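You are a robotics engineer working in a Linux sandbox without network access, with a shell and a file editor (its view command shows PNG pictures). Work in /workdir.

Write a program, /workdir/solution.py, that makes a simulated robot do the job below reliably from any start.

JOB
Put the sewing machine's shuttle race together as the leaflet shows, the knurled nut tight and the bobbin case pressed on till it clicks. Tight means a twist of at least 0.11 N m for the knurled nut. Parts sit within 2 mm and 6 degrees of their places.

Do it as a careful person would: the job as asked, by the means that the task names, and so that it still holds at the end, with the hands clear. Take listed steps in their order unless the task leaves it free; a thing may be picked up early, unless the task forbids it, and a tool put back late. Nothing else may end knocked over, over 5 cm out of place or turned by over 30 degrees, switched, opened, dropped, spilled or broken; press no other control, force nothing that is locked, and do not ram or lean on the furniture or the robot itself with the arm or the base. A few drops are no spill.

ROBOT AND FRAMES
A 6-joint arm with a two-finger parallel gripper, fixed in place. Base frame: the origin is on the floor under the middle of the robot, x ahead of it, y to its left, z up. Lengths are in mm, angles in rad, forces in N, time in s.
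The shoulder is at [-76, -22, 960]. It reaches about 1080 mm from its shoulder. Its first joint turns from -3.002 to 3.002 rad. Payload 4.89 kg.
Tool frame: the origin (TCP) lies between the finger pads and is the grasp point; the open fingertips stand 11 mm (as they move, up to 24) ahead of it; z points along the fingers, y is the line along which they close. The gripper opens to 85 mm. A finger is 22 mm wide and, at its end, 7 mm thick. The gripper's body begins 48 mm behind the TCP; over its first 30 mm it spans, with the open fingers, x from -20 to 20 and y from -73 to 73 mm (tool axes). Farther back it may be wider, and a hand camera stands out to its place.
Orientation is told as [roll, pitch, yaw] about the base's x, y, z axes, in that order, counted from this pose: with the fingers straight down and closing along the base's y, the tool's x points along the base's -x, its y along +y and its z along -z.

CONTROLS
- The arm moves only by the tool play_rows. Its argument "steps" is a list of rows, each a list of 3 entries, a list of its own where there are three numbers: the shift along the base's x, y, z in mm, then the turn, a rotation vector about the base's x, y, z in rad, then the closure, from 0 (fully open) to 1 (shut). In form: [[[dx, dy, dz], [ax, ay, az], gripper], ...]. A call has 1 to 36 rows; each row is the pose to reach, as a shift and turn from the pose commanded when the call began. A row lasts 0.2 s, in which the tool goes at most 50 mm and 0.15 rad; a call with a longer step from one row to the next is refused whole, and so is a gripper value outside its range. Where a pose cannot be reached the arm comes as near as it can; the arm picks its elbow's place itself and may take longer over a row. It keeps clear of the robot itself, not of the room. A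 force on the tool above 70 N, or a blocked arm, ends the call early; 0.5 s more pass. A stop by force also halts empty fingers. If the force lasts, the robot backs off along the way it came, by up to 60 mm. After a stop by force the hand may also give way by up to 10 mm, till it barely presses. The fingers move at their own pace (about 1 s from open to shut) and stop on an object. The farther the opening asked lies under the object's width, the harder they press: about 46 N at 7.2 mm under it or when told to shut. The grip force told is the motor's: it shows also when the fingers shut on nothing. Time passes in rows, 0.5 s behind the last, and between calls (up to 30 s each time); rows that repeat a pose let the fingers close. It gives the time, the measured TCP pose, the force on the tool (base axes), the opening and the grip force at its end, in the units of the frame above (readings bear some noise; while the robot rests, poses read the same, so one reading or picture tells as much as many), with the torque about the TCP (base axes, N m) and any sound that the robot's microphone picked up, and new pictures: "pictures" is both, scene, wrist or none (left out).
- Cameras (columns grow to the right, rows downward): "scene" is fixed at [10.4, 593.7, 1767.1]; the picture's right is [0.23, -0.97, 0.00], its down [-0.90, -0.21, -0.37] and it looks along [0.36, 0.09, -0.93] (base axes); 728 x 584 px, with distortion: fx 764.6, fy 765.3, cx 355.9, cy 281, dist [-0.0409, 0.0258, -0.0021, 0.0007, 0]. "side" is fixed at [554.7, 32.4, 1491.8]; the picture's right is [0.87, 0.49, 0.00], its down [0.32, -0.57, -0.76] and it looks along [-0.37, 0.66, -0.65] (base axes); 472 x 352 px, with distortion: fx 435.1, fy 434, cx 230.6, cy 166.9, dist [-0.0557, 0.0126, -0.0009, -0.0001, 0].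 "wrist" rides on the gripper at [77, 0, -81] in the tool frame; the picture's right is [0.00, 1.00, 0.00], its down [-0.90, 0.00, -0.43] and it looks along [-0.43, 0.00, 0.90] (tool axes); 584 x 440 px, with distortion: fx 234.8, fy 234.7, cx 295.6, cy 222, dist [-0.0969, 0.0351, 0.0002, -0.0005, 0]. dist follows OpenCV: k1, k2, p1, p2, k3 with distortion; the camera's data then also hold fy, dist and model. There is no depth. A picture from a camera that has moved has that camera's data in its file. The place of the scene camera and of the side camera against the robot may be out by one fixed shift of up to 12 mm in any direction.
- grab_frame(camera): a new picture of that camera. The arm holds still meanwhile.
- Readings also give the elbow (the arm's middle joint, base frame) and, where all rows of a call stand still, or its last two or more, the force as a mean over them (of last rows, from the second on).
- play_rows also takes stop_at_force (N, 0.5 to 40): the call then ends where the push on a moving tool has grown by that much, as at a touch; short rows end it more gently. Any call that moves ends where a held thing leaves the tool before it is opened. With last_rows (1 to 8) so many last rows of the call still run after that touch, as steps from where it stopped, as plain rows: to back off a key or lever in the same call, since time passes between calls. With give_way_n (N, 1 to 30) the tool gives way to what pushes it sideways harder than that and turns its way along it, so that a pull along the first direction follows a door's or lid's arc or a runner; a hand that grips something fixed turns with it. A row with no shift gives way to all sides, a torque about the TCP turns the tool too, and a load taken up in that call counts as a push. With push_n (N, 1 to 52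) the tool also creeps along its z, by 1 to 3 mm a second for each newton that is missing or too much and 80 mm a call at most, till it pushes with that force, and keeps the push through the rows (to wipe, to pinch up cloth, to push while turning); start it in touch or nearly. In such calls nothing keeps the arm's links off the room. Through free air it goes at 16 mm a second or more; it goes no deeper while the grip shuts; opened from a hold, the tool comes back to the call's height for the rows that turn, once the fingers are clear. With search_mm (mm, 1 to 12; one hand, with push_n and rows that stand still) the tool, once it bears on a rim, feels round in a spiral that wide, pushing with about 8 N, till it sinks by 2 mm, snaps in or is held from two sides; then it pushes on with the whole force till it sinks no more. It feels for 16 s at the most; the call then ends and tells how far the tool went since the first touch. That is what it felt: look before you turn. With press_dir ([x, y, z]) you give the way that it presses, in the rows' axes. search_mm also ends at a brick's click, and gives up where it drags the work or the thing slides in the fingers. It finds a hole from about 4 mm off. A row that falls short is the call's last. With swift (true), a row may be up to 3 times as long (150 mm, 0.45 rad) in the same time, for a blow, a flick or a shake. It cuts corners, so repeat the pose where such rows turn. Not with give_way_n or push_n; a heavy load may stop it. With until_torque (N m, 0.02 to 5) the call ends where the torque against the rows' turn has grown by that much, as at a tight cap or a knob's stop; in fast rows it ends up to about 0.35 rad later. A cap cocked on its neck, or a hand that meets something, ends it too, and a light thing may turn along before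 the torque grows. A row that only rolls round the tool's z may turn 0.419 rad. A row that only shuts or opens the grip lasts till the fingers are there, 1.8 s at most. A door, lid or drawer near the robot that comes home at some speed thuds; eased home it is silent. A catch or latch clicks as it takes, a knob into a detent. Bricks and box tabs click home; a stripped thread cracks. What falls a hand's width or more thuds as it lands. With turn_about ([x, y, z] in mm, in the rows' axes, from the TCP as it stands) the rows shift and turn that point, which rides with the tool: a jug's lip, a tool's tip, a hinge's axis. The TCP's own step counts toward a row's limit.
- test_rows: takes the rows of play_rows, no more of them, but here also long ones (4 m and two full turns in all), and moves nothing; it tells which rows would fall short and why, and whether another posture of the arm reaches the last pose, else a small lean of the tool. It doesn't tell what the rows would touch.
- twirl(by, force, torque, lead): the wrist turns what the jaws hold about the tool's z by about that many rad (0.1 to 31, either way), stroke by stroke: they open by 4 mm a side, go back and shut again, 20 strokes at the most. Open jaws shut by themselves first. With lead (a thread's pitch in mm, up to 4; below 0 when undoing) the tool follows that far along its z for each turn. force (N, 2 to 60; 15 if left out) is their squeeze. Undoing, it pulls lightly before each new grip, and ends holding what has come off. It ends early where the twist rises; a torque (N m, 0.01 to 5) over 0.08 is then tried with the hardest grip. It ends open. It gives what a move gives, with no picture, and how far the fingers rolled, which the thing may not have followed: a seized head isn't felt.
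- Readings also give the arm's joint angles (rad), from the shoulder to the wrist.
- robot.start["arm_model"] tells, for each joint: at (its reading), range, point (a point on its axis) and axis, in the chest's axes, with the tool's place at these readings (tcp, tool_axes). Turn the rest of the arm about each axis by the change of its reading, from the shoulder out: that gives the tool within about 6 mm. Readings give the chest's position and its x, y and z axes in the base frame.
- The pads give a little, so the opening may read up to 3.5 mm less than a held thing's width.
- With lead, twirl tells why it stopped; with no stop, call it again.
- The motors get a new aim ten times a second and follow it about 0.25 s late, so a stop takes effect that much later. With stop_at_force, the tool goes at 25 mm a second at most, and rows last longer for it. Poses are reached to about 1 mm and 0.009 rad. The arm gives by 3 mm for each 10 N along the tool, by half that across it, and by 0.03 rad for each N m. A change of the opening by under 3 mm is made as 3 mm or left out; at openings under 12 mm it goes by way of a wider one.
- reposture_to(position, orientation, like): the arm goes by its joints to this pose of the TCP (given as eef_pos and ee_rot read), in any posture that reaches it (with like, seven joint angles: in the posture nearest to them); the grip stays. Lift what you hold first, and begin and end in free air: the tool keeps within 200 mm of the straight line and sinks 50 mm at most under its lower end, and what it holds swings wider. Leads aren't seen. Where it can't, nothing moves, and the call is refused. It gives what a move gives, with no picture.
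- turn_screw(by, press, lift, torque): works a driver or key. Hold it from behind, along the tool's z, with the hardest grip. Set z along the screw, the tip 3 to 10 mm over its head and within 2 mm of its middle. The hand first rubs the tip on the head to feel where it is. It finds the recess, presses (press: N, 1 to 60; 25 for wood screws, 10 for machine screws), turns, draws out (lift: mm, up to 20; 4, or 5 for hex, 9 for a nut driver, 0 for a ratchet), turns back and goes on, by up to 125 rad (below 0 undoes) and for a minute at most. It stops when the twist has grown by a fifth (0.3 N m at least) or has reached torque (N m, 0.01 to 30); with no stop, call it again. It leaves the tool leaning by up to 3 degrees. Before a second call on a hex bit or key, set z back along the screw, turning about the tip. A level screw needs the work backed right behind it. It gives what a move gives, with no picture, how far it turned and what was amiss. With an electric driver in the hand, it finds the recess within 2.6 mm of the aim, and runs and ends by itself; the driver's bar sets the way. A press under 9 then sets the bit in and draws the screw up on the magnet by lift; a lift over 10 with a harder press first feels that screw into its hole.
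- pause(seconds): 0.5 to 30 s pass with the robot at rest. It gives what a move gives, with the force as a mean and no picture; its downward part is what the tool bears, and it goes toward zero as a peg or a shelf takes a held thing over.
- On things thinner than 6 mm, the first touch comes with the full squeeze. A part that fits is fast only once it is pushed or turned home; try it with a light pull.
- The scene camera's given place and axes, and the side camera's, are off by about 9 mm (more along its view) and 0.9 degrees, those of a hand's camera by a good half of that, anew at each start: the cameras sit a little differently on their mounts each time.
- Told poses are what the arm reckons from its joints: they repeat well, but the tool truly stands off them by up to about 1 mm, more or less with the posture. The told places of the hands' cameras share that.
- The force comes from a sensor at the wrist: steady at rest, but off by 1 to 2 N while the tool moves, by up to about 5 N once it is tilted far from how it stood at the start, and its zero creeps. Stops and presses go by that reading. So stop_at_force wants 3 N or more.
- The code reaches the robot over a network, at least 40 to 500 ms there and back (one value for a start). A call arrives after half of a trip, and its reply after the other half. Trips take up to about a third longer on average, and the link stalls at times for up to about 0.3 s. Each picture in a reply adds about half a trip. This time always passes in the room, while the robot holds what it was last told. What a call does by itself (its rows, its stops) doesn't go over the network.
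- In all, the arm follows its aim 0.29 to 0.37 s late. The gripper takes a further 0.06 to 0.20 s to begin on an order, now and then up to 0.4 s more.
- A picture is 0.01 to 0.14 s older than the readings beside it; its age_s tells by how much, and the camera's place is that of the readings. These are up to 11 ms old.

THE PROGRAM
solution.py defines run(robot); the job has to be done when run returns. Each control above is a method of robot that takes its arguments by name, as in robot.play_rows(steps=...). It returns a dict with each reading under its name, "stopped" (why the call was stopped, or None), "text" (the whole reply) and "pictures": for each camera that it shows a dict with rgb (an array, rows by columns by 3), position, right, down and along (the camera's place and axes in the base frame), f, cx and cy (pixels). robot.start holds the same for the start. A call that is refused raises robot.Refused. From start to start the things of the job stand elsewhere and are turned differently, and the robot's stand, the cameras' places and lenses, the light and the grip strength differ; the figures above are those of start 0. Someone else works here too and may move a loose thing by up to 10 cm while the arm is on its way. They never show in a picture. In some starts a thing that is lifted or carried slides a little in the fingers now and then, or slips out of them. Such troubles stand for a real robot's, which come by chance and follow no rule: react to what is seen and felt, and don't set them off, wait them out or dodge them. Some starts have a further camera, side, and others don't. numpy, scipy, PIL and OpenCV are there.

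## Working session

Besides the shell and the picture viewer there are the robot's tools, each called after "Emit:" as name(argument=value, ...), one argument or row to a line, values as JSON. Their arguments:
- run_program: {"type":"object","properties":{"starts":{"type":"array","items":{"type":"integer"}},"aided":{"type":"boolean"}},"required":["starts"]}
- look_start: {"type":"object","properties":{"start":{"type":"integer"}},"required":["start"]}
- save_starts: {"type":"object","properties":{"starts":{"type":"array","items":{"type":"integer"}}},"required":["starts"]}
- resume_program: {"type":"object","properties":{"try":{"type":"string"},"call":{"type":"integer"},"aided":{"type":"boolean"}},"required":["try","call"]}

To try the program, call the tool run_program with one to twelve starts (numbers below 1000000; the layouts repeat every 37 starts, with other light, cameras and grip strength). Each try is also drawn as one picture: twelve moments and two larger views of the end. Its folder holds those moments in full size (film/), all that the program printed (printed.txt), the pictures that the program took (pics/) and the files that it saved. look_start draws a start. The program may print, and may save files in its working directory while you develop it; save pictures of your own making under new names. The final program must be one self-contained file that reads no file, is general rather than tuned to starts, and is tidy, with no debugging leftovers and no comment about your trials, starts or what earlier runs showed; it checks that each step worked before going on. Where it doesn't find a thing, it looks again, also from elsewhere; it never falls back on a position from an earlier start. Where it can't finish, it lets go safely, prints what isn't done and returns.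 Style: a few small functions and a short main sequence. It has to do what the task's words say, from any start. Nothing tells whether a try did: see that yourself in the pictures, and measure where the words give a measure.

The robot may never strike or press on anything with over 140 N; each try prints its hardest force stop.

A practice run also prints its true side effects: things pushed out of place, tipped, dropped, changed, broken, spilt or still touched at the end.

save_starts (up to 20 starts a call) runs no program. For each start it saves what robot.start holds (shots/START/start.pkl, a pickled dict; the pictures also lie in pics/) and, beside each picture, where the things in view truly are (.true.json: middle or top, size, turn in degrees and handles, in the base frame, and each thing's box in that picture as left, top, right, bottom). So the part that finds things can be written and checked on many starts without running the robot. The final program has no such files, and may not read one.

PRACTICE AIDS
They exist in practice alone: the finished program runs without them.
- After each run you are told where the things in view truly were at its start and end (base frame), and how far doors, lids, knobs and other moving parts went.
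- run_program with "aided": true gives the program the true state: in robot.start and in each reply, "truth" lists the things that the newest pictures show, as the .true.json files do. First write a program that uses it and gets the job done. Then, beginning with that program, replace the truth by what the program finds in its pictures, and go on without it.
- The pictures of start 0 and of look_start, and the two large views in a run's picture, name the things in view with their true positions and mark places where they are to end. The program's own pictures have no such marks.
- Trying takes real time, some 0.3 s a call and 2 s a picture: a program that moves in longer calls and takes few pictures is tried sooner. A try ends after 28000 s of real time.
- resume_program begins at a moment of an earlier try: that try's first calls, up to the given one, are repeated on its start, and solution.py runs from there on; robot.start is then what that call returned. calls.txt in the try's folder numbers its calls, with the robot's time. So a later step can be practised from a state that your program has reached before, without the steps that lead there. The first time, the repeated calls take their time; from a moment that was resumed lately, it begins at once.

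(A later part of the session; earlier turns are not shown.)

```bash
cd /workdir && ls && wc -l src/*.py && cat build.py dev.py st.py && cat src/a_shapes.py src/b_models.py
```

```text
build.py
bundle.pkl
cal.pkl
cands.pkl
collect.py
core.py
data.py
dev.py
devlib.py
fits0.pkl
fits1.pkl
g1.py
g2.py
g3.py
g4.py
g5.py
geo.py
moved.py
o0.txt
o1.txt
par4.pkl
par_race.pkl
pics
runs
shots
show.py
solution.py
src
st.py
start0
summ.py
t1.py
t10.py
t11.py
t12.py
t13.py
t14.py
t15.py
t16.py
t17.py
t18.py
t19.py
t2.py
t3.py
t4.py
t5.py
t6.py
t7.py
t8.py
t9.py
v
  142 src/a_shapes.py
   57 src/b_models.py
  214 src/c_vision.py
  122 src/c_wparts.py
  108 src/d_arm.py
  168 src/e_bench.py
   72 src/f_plan.py
  224 src/g_steps.py
    4 src/y_trace.py
 1111 total
import glob,sys
s=''.join(open(f).read() for f in sorted(glob.glob('/workdir/src/[a-y]_*.py')))
open('/workdir/core.py','w').write(s)
if len(sys.argv)>1:
    open('/workdir/solution.py','w').write(s+''.join(open('/workdir/'+f).read() for f in sys.argv[1:] if f!='clean'))


import time as _time, pickle as _pickle, traceback as _tb
_LOG = open('log.txt', 'w'); _S = dict(bench=None, truth={}, n=0, pic=0, clock=0)
_NM = {'bobbin': 'orange bobbin'}
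def _f(a):
    b = _S['bench']
    if isinstance(a, Part): return a.name
    if isinstance(a, Bench): _S['bench'] = a; return 'race ' + str(np.round(a.race[:3, 3], 1)) + f' {turn_of(a.race)[2]/DEG:.2f} mount ' + _f(a.arm.mount)
    if isinstance(a, np.ndarray) and a.shape == (4, 4):
        if norm(a[:3, 3]) > 500 and b is not None and b.race is not None:
            a = inv(b.race) @ a
            return '@(%.1f %.1f %.1f | yaw %.1f tilt %.1f)' % (*a[:3, 3], np.arctan2(a[1, 0], a[0, 0]) / DEG, angle_between(a[:3, 2], Z) / DEG)
        return '(%.2f %.2f %.2f | %.1f %.1f %.1f)' % (*a[:3, 3], *turn_of(a) / DEG)
    if isinstance(a, float): return '%.2f' % a
    if isinstance(a, np.ndarray): return str(np.round(a, 2))
    return str(a)
def trace(*a):
    s = ' '.join(_f(x) for x in a); b = _S['bench']
    for x in a:
        if isinstance(x, Part) and b is not None and _NM.get(x.name, x.name) in _S['truth']:
            t = _S['truth'][_NM.get(x.name, x.name)]
            s += '  TRUE mid(%.1f %.1f %.1f) yaw %.0f tilt %d' % (*apply(inv(b.race), t['centre']), (t['yaw'] - turn_of(b.race)[2] / DEG + 180) % 360 - 180, t['tilt'])
    print(f"[{_S['n']} p{_S['pic']} t{_S['clock']:.0f}]", s, file=_LOG, flush=True)
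class _Robot:
    def __init__(s, r): s.r = r; s.start = r.start; s.Refused = r.Refused; s.pics = []
    def __getattr__(s, name):
        def call(**k):
            r = getattr(s.r, name)(**k); _S['n'] += 1; _S['clock'] = r.get('clock', _S['clock'])
            if r.get('pictures'):
                _S['pic'] += 1; _S['truth'] = {t['name']: t for t in r.get('truth', [])}
                b = _S['bench']
                s.pics.append(dict(n=_S['n'], pictures=r['pictures'], truth=r.get('truth'), tool=b and b.arm.tool, width=b and b.arm.width, race=b and b.race, held=b and b.held))
            opts = {a: v for a, v in k.items() if a != 'steps'}
            if name != 'grab_frame' and (set(opts) - {'stop_at_force'} or r['stopped'] or 'click' in r['text'] or 'thud' in r['text'] or 'sound' in r['text'] or 'hear' in r['text']):
                b = _S['bench']; keys = ('joints allow', 'stopped', 'clock', 'eef_pos', 'ee_rot', 'wrist_force', 'moment', 'width', 'grip_force', 'joint angles', 'elbow', 'chest', 'truth')
                txt = ' / '.join(l for l in r['text'].split('\n') if not l.startswith(keys))
                at = np.round(apply(inv(b.race), r['eef_pos']), 1) if b else ''
                print(f"   <{_S['n']}> {name} {opts} -> {at} F{r['wrist_force']} M{r['moment']} w{r['width']} g{r['grip_force']} stopped={str(r['stopped'])[:70]} :: {txt[:400]}", file=_LOG, flush=True)
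            return r
        return call
_run = run
def run(robot):
    r = _Robot(robot); t0 = _time.process_time()
    try: _run(r)
    except Exception: _tb.print_exc(file=_LOG); print('EXC', _tb.format_exc()[-300:])
    b = _S['bench']
    _pickle.dump((b and b.race, b and b.arm.mount, r.pics), open('pics.pkl', 'wb'))
    print('calls', _S['n'], 'pics', _S['pic'], 'clock', _S['clock'], 'cpu', round(_time.process_time() - t0))
import sys,glob,re
for d in sorted(glob.glob(f'runs/{sys.argv[1]}_*')):
    s=d.split('start')[-1]+':'
    for l in open(d+'/log.txt'):
        if m:=re.search(r'\] plan (\w+ ?\w*) tool.*(True|False)',l): s+=' | '+m[1].split()[-1][0].upper()+('' if m[2]=='True' else '*')
        elif m:=re.search(r'\] left (after search )?(\S+)',l): s+=(' s' if m[1] else ' ')+m[2][:-1]
        elif m:=re.search(r'since the first touch: \[(\S+), (\S+),',l): s+=f'({m[1]},{m[2]})'
        elif 'TROUBLE' in l: s+=' !'+l.split('TROUBLE')[1].strip()[-18:]
        elif m:=re.search(r'twirl.*-> \[.* (\S+)\] F.*stopped=(\w+)',l): s+=f' t{m[1]}'+('' if m[2]=='None' else '!')
        elif m:=re.search(r"push_n': (\d+).*heard",l): s+=f' snap{m[1]}'
        elif m:=re.search(r'SEATED.*@\((\S+) (\S+) (\S+) \| yaw (\S+) tilt (\S+)\)',l): s+=f' ={m[3]}'
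    print(s)
"""Puts the shuttle race together: hook, bobbin, ring, nut and case, in the leaflet's order.

Things are found by matching the edges of their shapes to the pictures. Poses are 4 x 4
matrices in the base frame (mm). The race's own frame has its origin on the work board
under the race's middle, x from the stud to the pin and y toward the leaflet.
"""
from contextlib import suppress
from dataclasses import dataclass
from itertools import product

import cv2
import numpy as np
from numpy.linalg import inv, norm
from scipy import fft, ndimage
from scipy.spatial.transform import Rotation

X, Y, Z = np.eye(3)
DEG = np.pi / 180


# ---------------------------------------------------------------- poses and shapes

def pose(at=(0, 0, 0), turn=(0, 0, 0)):
    frame = np.eye(4)
    frame[:3, :3] = Rotation.from_rotvec(turn).as_matrix()
    frame[:3, 3] = at
    return frame


def apply(frame, points):
    """Points carried by one pose, or by each pose of a stack."""
    moved = np.asarray(points, float) @ np.swapaxes(frame[..., :3, :3], -1, -2)
    return moved + (frame[:, None, :3, 3] if frame.ndim == 3 else frame[:3, 3])


def turn_of(frame):
    return Rotation.from_matrix(frame[..., :3, :3]).as_rotvec()


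def heading(frame):
    return np.arctan2(frame[1, 0], frame[0, 0])


def unit(vectors):
    return vectors / (norm(vectors, axis=-1, keepdims=True) + 1e-12)


def angle_between(a, b):
    return np.arccos(np.clip((a * b).sum(-1), -1, 1))


def righting(axis, onto):
    """The turn that brings one direction onto another."""
    return unit(np.cross(axis, onto)) * angle_between(axis, onto)


def turned(frame, about, turn):
    return pose(about, turn) @ pose(-about) @ frame


def line(start, end, facing=(0, 0, 0)):
    """Edge samples: rows of point, direction and, on an outline of a round wall, its normal."""
    count = int(np.clip(norm(end - start) / 1.5, 1, 40))
    return [[start + (end - start) * (i + 0.5) / count, unit(end - start), facing]
            for i in range(count)]


class Box:
    def __init__(self, x, y, z):
        self.spans = np.array([sorted(x), sorted(y), sorted(z)], float)

    def distance(self, x, y, z):
        gaps = [np.abs(v - span.mean()) - np.ptp(span) / 2 for v, span in zip((x, y, z), self.spans)]
        return np.maximum(np.maximum(gaps[0], gaps[1]), gaps[2])

    def edges(self):
        corners = np.array(list(product(*self.spans)))
        return [sample for a, b in product(corners, corners)
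                if (a != b).sum() == 1 and (b >= a).all() for sample in line(a, b)]


class Round:
    """An upright cylinder or cone; with a bore a tube, of which an arc (degrees) may be kept."""

    def __init__(self, radius, z, at=(0, 0), top=None, bore=0, arc=(0, 360)):
        self.radii, self.z, self.at = (radius, top or radius), z, np.array([*at, 0.0])
        self.bore, self.arc = bore, np.radians(arc)

    def distance(self, x, y, z):
        x, y = x - self.at[0], y - self.at[1]
        r, (low, high) = np.sqrt(x * x + y * y), self.z
        wall = self.radii[0] + (self.radii[1] - self.radii[0]) * np.clip((z - low) / (high - low), 0, 1)
        gap = np.maximum(r - wall, np.maximum(low - z, z - high))
        if self.bore:
            gap = np.maximum(gap, self.bore - r)
        if np.ptp(self.arc) < 6:
            aside = np.abs((np.arctan2(y, x) - self.arc.mean() + np.pi) % (2 * np.pi) - np.pi)
            gap = np.maximum(gap, r * (aside - np.ptp(self.arc) / 2))
        return gap

    def spokes(self, count):
        angles = self.arc[0] + np.ptp(self.arc) * (np.arange(count) + 0.5) / count
        return [np.cos(a) * X + np.sin(a) * Y for a in angles]

    def edges(self):
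        rims = [*zip(self.radii, self.z), (self.bore, self.z[1]), (self.bore, self.z[0])]
        found = [[self.at + r * out + z * Z, np.cross(Z, out), 0 * Z] for r, z in rims if r
                 for out in self.spokes(max(8, int(np.ptp(self.arc) * r / 1.5)))]
        if self.radii[0] == self.radii[1]:
            for out in self.spokes(round(np.ptp(self.arc) / (10 * DEG))):
                found += line(*[self.at + r * out + z * Z for r, z in rims[:2]], out)
        if np.ptp(self.arc) < 6:
            for a in self.arc:
                ends = [self.at + r * (np.cos(a) * X + np.sin(a) * Y) + z * Z for r, z in rims]
                for i in range(4):
                    found += line(ends[i - 1], ends[i])
        return found


class Shape:
    """Solids less holes, with samples of the edges that jut out."""

    def __init__(self, solids, holes=()):
        self.solids, self.holes = solids, holes
        rows = np.array([row for piece in (*solids, *holes) for row in piece.edges()], float)
        points, ways, facing = rows.transpose(1, 0, 2)
        across = unit(np.cross(ways, (0.01, 0.02, 1)))
        probes = [points + 0.2 * (np.cos(a) * across + np.sin(a) * np.cross(ways, across))
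                  for a in (np.arange(16) + 0.5) * np.pi / 8]
        buried = (self.distance(np.array(probes)) < 0).sum(0)
        keep = np.where(facing.any(1), np.abs(buried - 8) < 2, (buried > 1) & (buried < 7))
        self.points, self.ways, self.facing = points[keep], ways[keep], facing[keep]
        self.radius = norm(self.points[:, :2], axis=1).max()
        self.middle = (self.points[:, 2].min() + self.points[:, 2].max()) / 2 * Z

    def distance(self, points):
        """About how far points lie outside of the shape (below 0: inside)."""
        xyz = np.moveaxis(points, -1, 0).astype(np.float32, order="C")
        gap = np.minimum.reduce([solid.distance(*xyz) for solid in self.solids])
        for hole in self.holes:
            gap = np.maximum(gap, -hole.distance(*xyz))
        return gap


# ---------------------------------------------------------------- what the things look like

RACE = Shape([
    Box((-59.7, 59.7), (-39.6, 39.6), (0.7, 17.7)), Round(28, (20, 26.4)), Round(28, (26.4, 35.2), bore=21.2),
    Box((-44, -26), (-6.6, 6.6), (20, 35.2)), Box((26, 44), (-6.6, 6.6), (20, 35.2)),
    Round(21.4, (26.4, 33.7), bore=15.3, arc=(203.7, 336.3)),
    Round(2.65, (35.2, 48.5), (-38, 0)), Round(1.5, (35.2, 44), (38, 0))])
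BOARD = Shape([
    Box((-200, 200), (-110, 90), (-9, 0)), Box((-170, -150), (-69, -41), (0, 8)),
    Box((-135, -115), (26, 50), (0, 8)), Box((109, 115), (23, 53), (0, 8)), Box((155, 161), (23, 53), (0, 8))])
BENCH = Shape(RACE.solids + BOARD.solids)
BLOCK = Shape(RACE.solids + [Box((-59, 59), (-39, 39), (0, 20))])
ROOM = Shape(BOARD.solids + [
    Box((-345, 900), (-125, 600), (-60, -9)), Round(7.5, (0, 8), (-100, -50)),
    Box((180, 270), (165, 300), (-9, 16)), Box((133, 900), (290, 600), (-9, 400))])
LEAFLET, LEAFLET_FOOT = Shape([Box((-310, 133), (0, 200), (0, 330))]), pose((0, 146, -9), -35.8 * DEG * X)

HOOK = Shape([
    Round(13.55, (0.5, 6.9)), Round(20.9, (0.5, 9.1), bore=17, arc=(-14.5, 194.5)),
    Round(17.1, (0.5, 3), bore=13.4, arc=(-17, 197)), Round(2.5, (6.9, 19.3))])
BOBBIN = Shape([Round(10.15, (0, 1), bore=2.75), Round(9.8, (1, 10.5), bore=2.75), Round(10.15, (10.5, 11.5), bore=2.75)])
RING = Shape(
    [Round(28, (0.3, 4.1), bore=18.3), Box((-45, -26), (-7.1, 7.1), (0.3, 4.1)), Box((26, 45), (-7.1, 7.1), (0.3, 4.1)),
     Box((-7.45, -5.35), (20, 27), (4.1, 12)), Box((5.35, 7.45), (20, 27), (4.1, 12)),
     Box((-7.45, -3.3), (20, 27), (4.1, 4.6)), Box((3.3, 7.45), (20, 27), (4.1, 4.6))],
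    [Round(2.9, (0.3, 4.1), (-38, 0)), Round(2.1, (0.3, 4.1), (38, 0))])
NUT = Shape([Round(5.8, (0, 3), bore=2.55), Round(9.8, (3, 15.3), bore=2.55)])
CASE = Shape(
    [Round(12.25, (0, 14.8)), Round(12.25, (14.8, 16.3), top=10.9), Box((-8.7, 8.7), (-3, 3), (16.3, 16.9)),
     Box((-2.1, 2.1), (12, 26), (11, 13.1))],
    [Round(10.6, (0, 13.5))])


def lead(width):
    """How far the fingertips stand ahead of the TCP at this opening."""
    return 24 - (width - 10) ** 2 / 420


def fingers(narrow, wide):
    """All that the fingers sweep between two openings, in the tool's frame."""
    return Shape([Box((-half, half), (side * (narrow / 2 + inner), side * (wide / 2 + outer)), (back, lead(narrow) - short))
                  for side in (-1, 1) for half, inner, outer, back, short in
                  ((11, 0, 7, -15, 0), (12, 6, 13, -20, 13), (14, 6, 22, -48, 24))])


def hull(narrow, wide):
    """Points on the outside of the hand and its camera, with a margin away from the fingertips."""
    inner, outer, tip = narrow / 2, wide / 2, lead(narrow)
    cuts = [(11, inner, tip), (11, (inner + outer + 7) / 2, tip), (11, outer + 7, tip), (11, inner, tip - 9),
            (11, outer + 8, tip - 10), (11, inner, tip - 20), (13, outer + 14, tip - 20), (12, inner, tip - 34),
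            (16, outer + 22, tip - 34), (20, outer + 32, tip - 50), (25, 78, -44), (25, 45, -44), (25, 15, -44),
            (25, 78, -80), (50, 15, -74), (35, 42, -74), (50, 15, -115), (35, 42, -115), (52, 20, -160)]
    camera = product((50, 78, 106), (-30, 0, 30), (-58, -115))
    return np.array([(k * x, side * y, z) for x, y, z in cuts for k in (-1, -0.5, 0, 0.5, 1) for side in (-1, 1)]
                    + list(camera))
```

```bash
cd /workdir && cat src/c_vision.py src/c_wparts.py src/d_arm.py
```

```text
# ---------------------------------------------------------------- vision

def grain(image):
    """Edge directions as doubled angles: about 1 in size on a clear edge, 0 on plain ground."""
    slope = cv2.Scharr(image, -1, 1, 0) + 1j * cv2.Scharr(image, -1, 0, 1)
    power = (np.abs(slope) ** 2).sum(2)
    floor = 8 * np.median(power[power > 0]) + 3000 if power.any() else 1
    return ((slope ** 2).sum(2) / (power + floor)).astype(np.complex64)


def square_to(runs):
    return unit(runs)[:, ::-1] * (-1, 1)


class View:
    """One picture, its camera's pose, and the (shape, pose) pairs that may hide things in it."""

    def __init__(self, picture, mount=np.eye(4), screens=()):
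        axes = np.transpose([picture[key] for key in ("right", "down", "along")])
        self.told = pose(picture["position"], turn_of(axes))
        self.pose, self.screens, self.lens = self.told @ mount, list(screens), picture
        self.image = cv2.GaussianBlur(16 * np.sqrt(picture["rgb"].astype(np.float32) + 8), (0, 0), 0.6)
        self.grain = grain(self.image)
        self.noise = 3 + 2 * np.median(norm(self.image[:, 1:] - self.image[:, :-1], axis=2))

    @property
    def eye(self):
        return self.pose[:3, 3]

    def project(self, points):
        local = (points - self.eye) @ self.pose[:3, :3]
        depth = np.maximum(local[..., 2], 0.4 * norm(local, axis=-1))
        x, y = local[..., 0] / depth, local[..., 1] / depth
        (k1, k2, p1, p2, k3), lens, r2 = self.lens["dist"], self.lens, x * x + y * y
        bulge = 1 + r2 * (k1 + r2 * (k2 + r2 * k3))
        u = x * bulge + 2 * p1 * x * y + p2 * (r2 + 2 * x * x)
        v = y * bulge + 2 * p2 * x * y + p1 * (r2 + 2 * y * y)
        return np.stack([lens["f"] * u + lens["cx"], lens["fy"] * v + lens["cy"]], -1)

    def sample(self, pixels):
        return cv2.remap(self.image, pixels.astype(np.float32), None, cv2.INTER_CUBIC,
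                         borderMode=cv2.BORDER_REPLICATE)

    def edges(self, shape, frame, quick=False):
        """The shape's edge samples that can be seen: points and directions in its own frame."""
        rays = unit(apply(inv(frame), self.eye) - shape.points)
        pick = np.flatnonzero(np.abs((rays * shape.facing).sum(1)) < np.sin(5 * DEG))
        steps = (np.geomspace(2.7, 32, 11) if quick else np.geomspace(2.7, 120, 45)) - 2
        paths = shape.points[pick, None] + steps[:, None] * rays[pick, None]
        free = shape.distance(paths).min(1) > -0.15
        for other, place in () if quick else self.screens:
            if other is not shape:
                free[free] = other.distance(apply(inv(place) @ frame, paths[free])).min(1) > -0.5
        pixels = self.project(apply(frame, shape.points[pick]))
        free &= ((pixels > 5) & (pixels < np.array(self.image.shape[1::-1]) - 6)).all(1)
        return shape.points[pick[free]], shape.ways[pick[free]]

    def match(self, shape, frame, reach):
        """Pairs each visible sample with an edge in the picture, at most reach pixels across.

        Gives the samples, the pixels found, the edges' run in the picture and the pairs' weights.
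        """
        points, ways = self.edges(shape, frame)
        pixels = self.project(apply(frame, points))
        run = 1.5 * (self.project(apply(frame, points + ways)) - pixels)
        if not len(points):
            return points, pixels, run, np.zeros(0)
        across, steps = square_to(run), np.arange(-reach - 0.75, reach + 0.8, 0.25)
        profile = np.mean([self.sample((pixels + k * unit(run))[:, None] + steps[:, None] * across[:, None])
                           for k in (-1.2, 0, 1.2)], 0)
        slope, steps = norm(profile[:, 4:] - profile[:, :-4], axis=2), steps[3:-3]
        before, peak, after = slope[:, :-2], slope[:, 1:-1], slope[:, 2:]
        merit = (peak >= before) * (peak > after) * np.sqrt(peak) * np.exp(-(steps / reach) ** 2)
        best = np.arange(len(points)), merit.argmax(1)
        bend = np.minimum(before[best] + after[best] - 2 * peak[best], -1e-6)
        offset = steps[best[1]] + np.clip((before[best] - after[best]) / bend / 8, -0.25, 0.25)
        weight = (merit[best] > 0) * peak[best] ** 2 / (peak[best] ** 2 + self.noise ** 2)
        return points, pixels + offset[:, None] * across, run, weight

    def support(self, shape, frame):
        """Pixels of the shape's edges that the picture bears out, and pixels of them in view."""
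        points, found, run, weight = self.match(shape, frame, 2)
        pixels, length, way = self.project(apply(frame, points)), norm(run, axis=1), unit(run) @ (1, 1j)
        apart = ((pixels[:, None] - pixels) @ (1, 1j)) * way.conj()
        alike = np.maximum(((way[:, None] * way.conj()) ** 2).real, 0)
        length /= np.maximum((np.exp(-apart.real ** 2 / 12 - apart.imag ** 2 / 2) * alike) @ length / 6.2, 1)
        seen = -(ndimage.map_coordinates(self.grain, found.T[::-1], order=1) * way.conj() ** 2).real
        seen *= (weight > 0) * np.exp(-0.8 * norm(found - pixels, axis=1) ** 2)
        return np.array([seen @ length, length.sum() + 1e-6])

    def misfit(self, frame, matched):
        points, pixels, run, weight = matched
        return weight * ((self.project(apply(frame, points)) - pixels) * square_to(run)).sum(1)

    def spots(self, known, level):
        """Points at a height where the picture is busy with edges that no known thing explains."""
        plain = np.ones(self.grain.shape, bool)
        for shape, frame in known:
            pixels = self.project(apply(frame, self.edges(shape, frame)[0])).astype(int)
            plain[pixels[:, 1], pixels[:, 0]] = False
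        field = self.grain * np.abs(self.grain) ** 3 * (ndimage.distance_transform_edt(plain) > 5)
        busy = ndimage.gaussian_filter(np.abs(field), 7) - np.abs(ndimage.gaussian_filter(field, 7))
        rows, columns = np.nonzero((busy == ndimage.maximum_filter(busy, 27)) & (busy > 0.04))
        lens = self.lens
        matrix = np.array([[lens["f"], 0, lens["cx"]], [0, lens["fy"], lens["cy"]], [0, 0, 1]])
        flat = [cv2.undistortPoints(np.float32(pixel), matrix, np.array(lens["dist"])).ravel()
                for pixel in zip(columns, rows)]
        rays = [self.pose[:3, :3] @ (*xy, 1) for xy in flat]
        return [self.eye + ray * (level - self.eye[2]) / ray[2] for ray in rays]

    def yellowness(self, centre):
        """About 0.6 on brass, 0.25 on wood and 0 on steel."""
        pixels = self.project(centre + np.array(list(product((-4, 0, 4), repeat=3))))
        red, green, blue = np.median((self.sample(pixels[None])[0] / 16) ** 2, 0)
        return (green - blue) / red


def sweep(shape, views, frames, half, step, rises=(0,)):
    """Slides the shape, in each of the poses, up to half mm aside and up by each of the rises.

    Gives (score, pose) for the best place of each, the best first.
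    """
    centre = np.mean([apply(frame, shape.middle) for frame in frames], 0)
    size = fft.next_fast_len(int(2 * (half + 1.2 * shape.radius + 8) / step))
    ticks = np.arange(size) - size // 2
    ground = centre + step * np.stack([*np.meshgrid(ticks, ticks), np.zeros((size, size))], -1)
    blur = np.exp(-14 * (fft.fftfreq(size) ** 2 + fft.fftfreq(size)[:, None] ** 2)).astype(np.float32)
    fields = [blur * fft.fft2(grain(view.sample(view.project(ground)))) for view in views]
    near, found = np.flatnonzero(np.abs(ticks) * step <= half), []

    def cell(view, points):
        rays = points - view.eye
        flat = (view.eye + rays * (centre[2] - view.eye[2]) / rays[:, 2:] - centre) / step
        return flat[:, 0] + 1j * flat[:, 1]

    for frame in frames:
        total, length = 0, 1
        for view, field in zip(views, fields):
            points, ways = view.edges(shape, frame, quick=True)
            spots = cell(view, apply(frame, points))
            along, spots = (cell(view, apply(frame, points + ways)) - spots) * step, np.round(spots)
            stamp = np.zeros((size, size), np.complex64)
            np.add.at(stamp, (spots.imag.astype(int), spots.real.astype(int)), -along * np.sign(along))
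            stamp /= np.maximum(np.abs(stamp) / 1.5, 1)
            score = fft.ifft2(field * fft.fft2(stamp).conj()).real
            total += np.array([score[np.ix_((near + int(k.imag)) % size, (near + int(k.real)) % size)]
                               for k in np.round(cell(view, centre + np.outer(rises, Z)))])
            length += np.abs(stamp).sum()
        level, row, column = np.unravel_index(total.argmax(), total.shape)
        shift = step * ticks[near[column]], step * ticks[near[row]], rises[level]
        found.append((total.max() / np.sqrt(length * len(views)), pose(shift) @ frame))
    return sorted(found, key=lambda hit: -hit[0])


def refine(shape, frame, views, reaches=(4, 3, 2, 1.5), slack=(9, 9, 9, 0.3, 0.3, 0.3), along=np.eye(4)):
    """Fits a pose to the pictures. Slack is how far it may shift and turn, in the given axes."""
    axes, change = pose(apply(frame, shape.middle), turn_of(along)), np.zeros(6)

    def placed(v):
        return axes @ pose(v[:3] * slack[:3], v[3:] * slack[3:]) @ inv(axes) @ frame

    for reach in reaches:
        matches = [view.match(shape, placed(change), reach) for view in views]

        def errors(v):
            moved = placed(v)
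            return np.concatenate([view.misfit(moved, m) for view, m in zip(views, matches)])

        change = settle(errors, change, reach)
    return placed(change)


def agreement(shape, frame, views):
    """How well the pictures bear a pose out: 0.45 and more where it is right."""
    return np.divide(*np.sum([view.support(shape, frame) for view in views], 0))


def settle(errors, start, reach):
    """Robust Gauss-Newton steps on pixel errors, with a unit prior on every unknown."""
    values = start.copy()
    for _ in range(3):
        now = errors(values)
        slopes = np.array([(errors(values + 1e-3 * axis) - now) / 1e-3 for axis in np.eye(len(values))])
        weighted = slopes / (1 + (now / (0.3 * reach)) ** 2)
        values -= np.linalg.solve(weighted @ slopes.T + np.eye(len(values)), weighted @ now + values)
    return values


def calibrate(race, board, views):
    """The poses of the race and the board, and how the hand camera truly sits against its told pose."""
    def unpack(v):
        mount = pose(6 * v[7:10], 0.01 * v[10:])
        for view in views:
            view.pose = view.told @ mount
        moved = race @ pose(20 * v[:3], 0.05 * v[3] * Z)
        return moved, moved @ inv(race) @ board @ pose((*2 * v[4:6], 0), 0.01 * v[6] * Z), mount

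    def errors(v):
        places = unpack(v)
        return np.concatenate([view.misfit(places[which], matched) for view, which, matched in matches])

    values, matches = np.zeros(13), []
    for view in views:
        guess = sweep(RACE, [view], [race], 25, 1)[0][1]
        guess = refine(RACE, guess, [view], (5, 4, 3, 2), (9, 9, 9, 0.02, 0.02, 0.02))
        matches.append((view, 0, view.match(RACE, guess, 2)))
    for reach in (40, 10, 4, 4, 3, 2, 1.5):
        values = settle(errors, values, reach)
        if reach < 10:
            matches = [(view, which, view.match(shape, unpack(values)[which], reach))
                       for view in views for which, shape in enumerate((RACE, BOARD))]
    return unpack(values)


# ---------------------------------------------------------------- the loose parts

def attitudes(shape, leans, headings=range(0, 360, 15), spins=(0,)):
    """Poses of a shape that rests on level ground with its middle over the origin (degrees)."""
    frames = [pose(turn=h * DEG * Z) @ pose(turn=lean * DEG * X) @ pose(turn=spin * DEG * Z)
              for lean, h, spin in product(leans, headings, spins)]
    for frame in frames:
        frame[:3, 3] = -apply(frame, shape.middle) * (1, 1, 0) - apply(frame, shape.points)[:, 2].min() * Z
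    return frames


def flipped(height, axis):
    return pose(2 * height * Z, np.pi * axis)


def grips(at, span, width, closings):
    """Tool poses that pinch an upright strip of a part: (pose, width, length of strip in the pads)."""
    strip, found = np.array(at) + np.linspace(*span, 40)[:, None] * Z, []
    for closing, pitch in product(closings, range(-180, 180, 15)):
        frame = pose(strip.mean(0), closing * DEG * Z) @ pose(turn=pitch * DEG * Y) @ DOWN
        x, _, z = apply(inv(frame), strip).T
        for aside, depth in product((0, -5, 5, -8, 8) if pitch else (0,), np.arange(-3, 9, 1.5 if pitch else 0.5)):
            length = np.ptp(span) * np.mean((np.abs(x - aside) < 10.5) & (z < depth))
            if length > min(4.5, 0.55 * np.ptp(span)):
                tool = frame.copy()
                tool[:3, 3] += frame[:3, :3] @ (aside, 0, depth - lead(width))
                found.append((tool, width, length - 0.15 * abs(aside)))
    return found


@dataclass(eq=False)
class Part:
    name: str
    shape: Shape
    lies: list      # groups of attitudes in which it may be found
    twins: list     # turns of it that look much alike
    grips: list
    seat: tuple     # its place in the race's frame
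    entry: float    # the height over its seat at which it first meets the race
    last: float     # how much of that it goes only by being screwed or pressed
    keyed: bool     # whether it has to face one way on its seat
    tipping: float  # the lean (degrees) from which it surely falls back upright
    proof: float    # the agreement with the pictures from which it counts as found


DOWN = pose(turn=np.pi * Y)
AROUND, ASKEW = range(0, 360, 15), range(0, 360, 60)
SPINS = [pose(turn=a * Z) for a in (-0.25, -0.1, 0.1, 0.25)]
NUDGES = [pose(turn=0.1 * axis) for axis in (X, -X, Y, -Y)] + [pose(2.5 * Z), pose(-2.5 * Z)]

hook = Part(
    "shuttle hook", HOOK,
    [attitudes(HOOK, [0]), attitudes(HOOK, [22], ASKEW, AROUND), attitudes(HOOK, [150], spins=[180])], SPINS,
    grips((0, 0, 0), (7, 18.5), 5, AROUND) + grips((0, 0, 0), (0.5, 9), 41.8, (90, 270)),
    (0, 0, 26.5), 10, 0, True, 55, 0.42)
bobbin = Part(
    "bobbin", BOBBIN,
    [attitudes(BOBBIN, [0], [0]), attitudes(BOBBIN, [25], ASKEW), attitudes(BOBBIN, [90])], [],
    grips((0, 0, 0), (0, 11.5), 20.3, AROUND), (0, 0, 33.8), 14, 0, False, 40, 0.38)
ring = Part(
    "race ring", RING,
    [attitudes(RING, [0], range(0, 180, 10)), attitudes(RING, [14], ASKEW, range(0, 180, 10))],
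    [pose(turn=np.pi * Z), flipped(2.2, X), flipped(2.2, Y)],
    grips((0, 23.5, 0), (4.1, 12), 14.9, (90, 270)) + grips((0, 0, 0), (0.3, 4.1), 56, AROUND)
    + grips((-41, 0, 0), (0.3, 4.1), 14.2, (0, 180)) + grips((41, 0, 0), (0.3, 4.1), 14.2, (0, 180)),
    (0, 0, 36.6), 15, 0, True, 70, 0.36)
nut = Part(
    "knurled nut", NUT,
    [attitudes(NUT, [0], [0]), attitudes(NUT, [25], ASKEW), attitudes(NUT, [90])], [flipped(9.15, X)],
    grips((0, 0, 0), (3, 15.3), 19.6, AROUND), (-38, 0, 41.3), 10.5, 4.7, False, 20, 0.3)
case = Part(
    "bobbin case", CASE,
    [attitudes(CASE, [0]), attitudes(CASE, [24], ASKEW, AROUND), attitudes(CASE, [180]),
     attitudes(CASE, [90], spins=[-115, 115])], SPINS + [flipped(8, Y)],
    grips((0, 0, 0), (0, 14.8), 24.5, AROUND), (0, 0, 33.2), 14, 1.7, True, 35, 0.35)
PARTS = hook, bobbin, ring, nut, case


def sunk(part, frame, view):
    """How deep a pose would bury the part in the known things, beyond the error of a fit."""
    points = apply(frame, part.shape.points[::3])
    return max([0] + [-1.5 - shape.distance(apply(inv(place), points)).min() for shape, place in view.screens])


def merit(part, frame, views):
    """Rewards edges that are borne out, and a little the right side up."""
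    seen, due = np.mean([view.support(part.shape, frame) for view in views], 0)
    return seen - 0.2 * due + 4 * frame[2, 2] - 30 * sunk(part, frame, views[0])


def likeness(part, frame, views):
    """The agreement of the edges, but none where the colour is wrong or the pose cannot be."""
    brass = np.mean([view.yellowness(apply(frame, part.shape.middle)) for view in views]) > 0.36
    possible = (part not in (bobbin, nut) or brass == (part is nut)) and sunk(part, frame, views[0]) < 0.5
    return agreement(part.shape, frame, views) * possible


def best_fit(part, frames, views, reaches=(4, 3, 2, 1.5)):
    return max((refine(part.shape, frame, views, reaches) for frame in frames),
               key=lambda frame: merit(part, frame, views))


def glimpse(part, view, ground):
    """A rough pose for the part near a point of the board, from one distant view."""
    hits = [sweep(part.shape, [view], pose(ground) @ group, 8 + 0.9 * part.shape.radius, 1.4)[0] for group in part.lies]
    return best_fit(part, [frame for _, frame in sorted(hits, key=lambda hit: -hit[0])[:2]], [view], (3, 2))


def identify(part, views, ground):
    """The pose that fits close views best, of all that the part may have near a point of the board."""
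    best = best_fit(part, [frame for group in part.lies for _, frame in sweep(
        part.shape, views, pose(ground) @ group, 28, 1, np.arange(-12, 25, 2.5))[:3]], views)
    for changes in (NUDGES, part.twins, NUDGES, part.twins):
        best = best_fit(part, [best] + [best @ change for change in changes], views, (2.5, 1.5, 1.5))
    if abs(best[2, 2]) > np.cos(16 * DEG):
        level = turned(best, apply(best, 2 * part.shape.middle), righting(best[:3, 2], np.sign(best[2, 2]) * Z))
        level = refine(part.shape, level, views, (2, 1.5, 1.5), (9, 9, 9, 0, 0, 0.3))
        if merit(part, level, views) > merit(part, best, views) - 10:
            return level
    return best


# ---------------------------------------------------------------- the arm

class Trouble(Exception):
    """A step did not work, and may be tried again."""


class Lost(Exception):
    """Something that the job needs cannot be found or reached."""


class Arm:
    """Moves, grips and takes pictures; knows what the arm can reach."""

    def __init__(self, robot):
        self.robot, self.closure, self.mount, self.eyepieces, self.heard = robot, 0.0, np.eye(4), [], ""
        self.shoulder = np.add(robot.start["chest position"], robot.start["arm_model"]["point"][0])
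        self.read(robot.start)

    def read(self, reply):
        turn = Rotation.from_euler("xyz", reply["ee_rot"]).as_rotvec()
        self.tool = self.reading = pose(reply["eef_pos"], turn) @ DOWN
        self.width = reply["width"]
        return self.listen(reply)

    def listen(self, reply):
        self.heard += " ".join(line for line in reply["text"].splitlines() if line.startswith("heard"))
        return reply

    def wrist(self, tool):
        """For tool poses: the wrist's three housings, and the axis from which the roll counts."""
        centre = tool[..., :3, 3] - 242 * tool[..., :3, 2]
        x, y = np.moveaxis(centre - self.shoulder, -1, 0)[:2]
        bearing = np.arctan2(y, x) - np.arcsin(134 / np.maximum(np.hypot(x, y), 134))
        side = np.stack([-np.sin(bearing), np.cos(bearing), 0 * x], -1)
        link = unit(np.cross(tool[..., :3, 2], side))
        return np.stack([centre, centre - 100 * link, centre - 100 * link - 134 * side], -2), link

    def roll(self, tool):
        link = self.wrist(tool)[1]
        return np.arctan2((link * tool[..., :3, 1]).sum(-1), -(link * tool[..., :3, 0]).sum(-1))

    def reaches(self, tool):
        stretch = norm(self.wrist(tool)[0][..., 2, :] - self.shoulder, axis=-1)
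        return (stretch < 810) & (np.abs(self.roll(tool)) < 2.95)

    def aimed(self, at, pointing, roll):
        """The tool pose at a place, with its fingers' direction and the last joint's roll."""
        tool = pose(at)
        tool[:3, 2] = unit(np.asarray(pointing, float))
        link = self.wrist(tool)[1]
        tool[:3, 0] = -np.cos(roll) * link - np.sin(roll) * np.cross(tool[:3, 2], link)
        tool[:3, 1] = np.cross(tool[:3, 2], tool[:3, 0])
        return tool

    def drawn_in(self, tool):
        """The same pose, moved toward the robot as far as is needed to reach it."""
        inward, roll = unit((self.shoulder - tool[:3, 3]) * (1, 1, 0)), np.clip(self.roll(tool), -2.9, 2.9)
        ways = [tool] + [self.aimed(tool[:3, 3] + d * inward, tool[:3, 2], roll) for d in range(0, 400, 4)]
        return next((way for way in ways if self.reaches(way)), tool)

    def path(self, start, goal, pace=40):
        """Poses along the line from one pose to another, easing in and out."""
        rolls = self.roll(start), self.roll(goal)
        swing = max(abs(rolls[1] - rolls[0]) + 2 * norm(goal[:3, 2] - start[:3, 2]), norm(turn_of(goal @ inv(start))))
        count = int(1.5 * max(norm(goal[:3, 3] - start[:3, 3]) / pace, swing / 0.12)) + 1
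        shares = [s * s * (3 - 2 * s) for s in np.linspace(0, 1, count + 1)]
        return [self.aimed(*((1 - s) * start + s * goal)[:3, [3, 2]].T, np.interp(s, (0, 1), rolls))
                for s in shares]

    def play(self, poses, start, **options):
        rows = [[list(p[:3, 3] - start[:3, 3]), list(turn_of(p @ inv(start))), self.closure] for p in poses]
        return self.read(self.robot.play_rows(steps=rows, **options))

    def move(self, goal, pace=40, **options):
        """True if the tool got there without being stopped."""
        path = self.path(self.tool, goal, pace)
        return not any(self.play(path[i + 1:i + 23], path[i], **options)["stopped"]
                       for i in range(0, len(path) - 1, 22))

    def stay(self, rows, **options):
        return self.play([self.tool] * rows, self.tool, **options)

    def open_to(self, width):
        self.closure = float(np.clip(1 - width / 85.3, 0, 1))
        self.stay(3)

    def holds(self):
        return self.closure == 1 and self.width > 2

    def twirl(self, **options):
        reply = self.read(self.robot.twirl(**options))
        self.closure = 1.0 if reply["grip_force"] > 2 else 1 - self.width / 85.3
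        return reply

    def look(self, screens=()):
        """A picture from the hand. The camera's told pose also gives the tool's, free of backlash."""
        view = View(self.listen(self.robot.grab_frame(camera="wrist"))["pictures"]["wrist"], self.mount)
        self.eyepieces.append(inv(self.reading) @ view.told)
        eyepieces = np.array(self.eyepieces)
        self.tool = view.told @ inv(pose(eyepieces[:, :3, 3].mean(0), turn_of(eyepieces).mean(0)))
        view.screens = [(fingers(self.width, self.width), self.tool), *screens]
        return view


class Lost(Exception):
    """Something that the job needs cannot be found or reached."""
```

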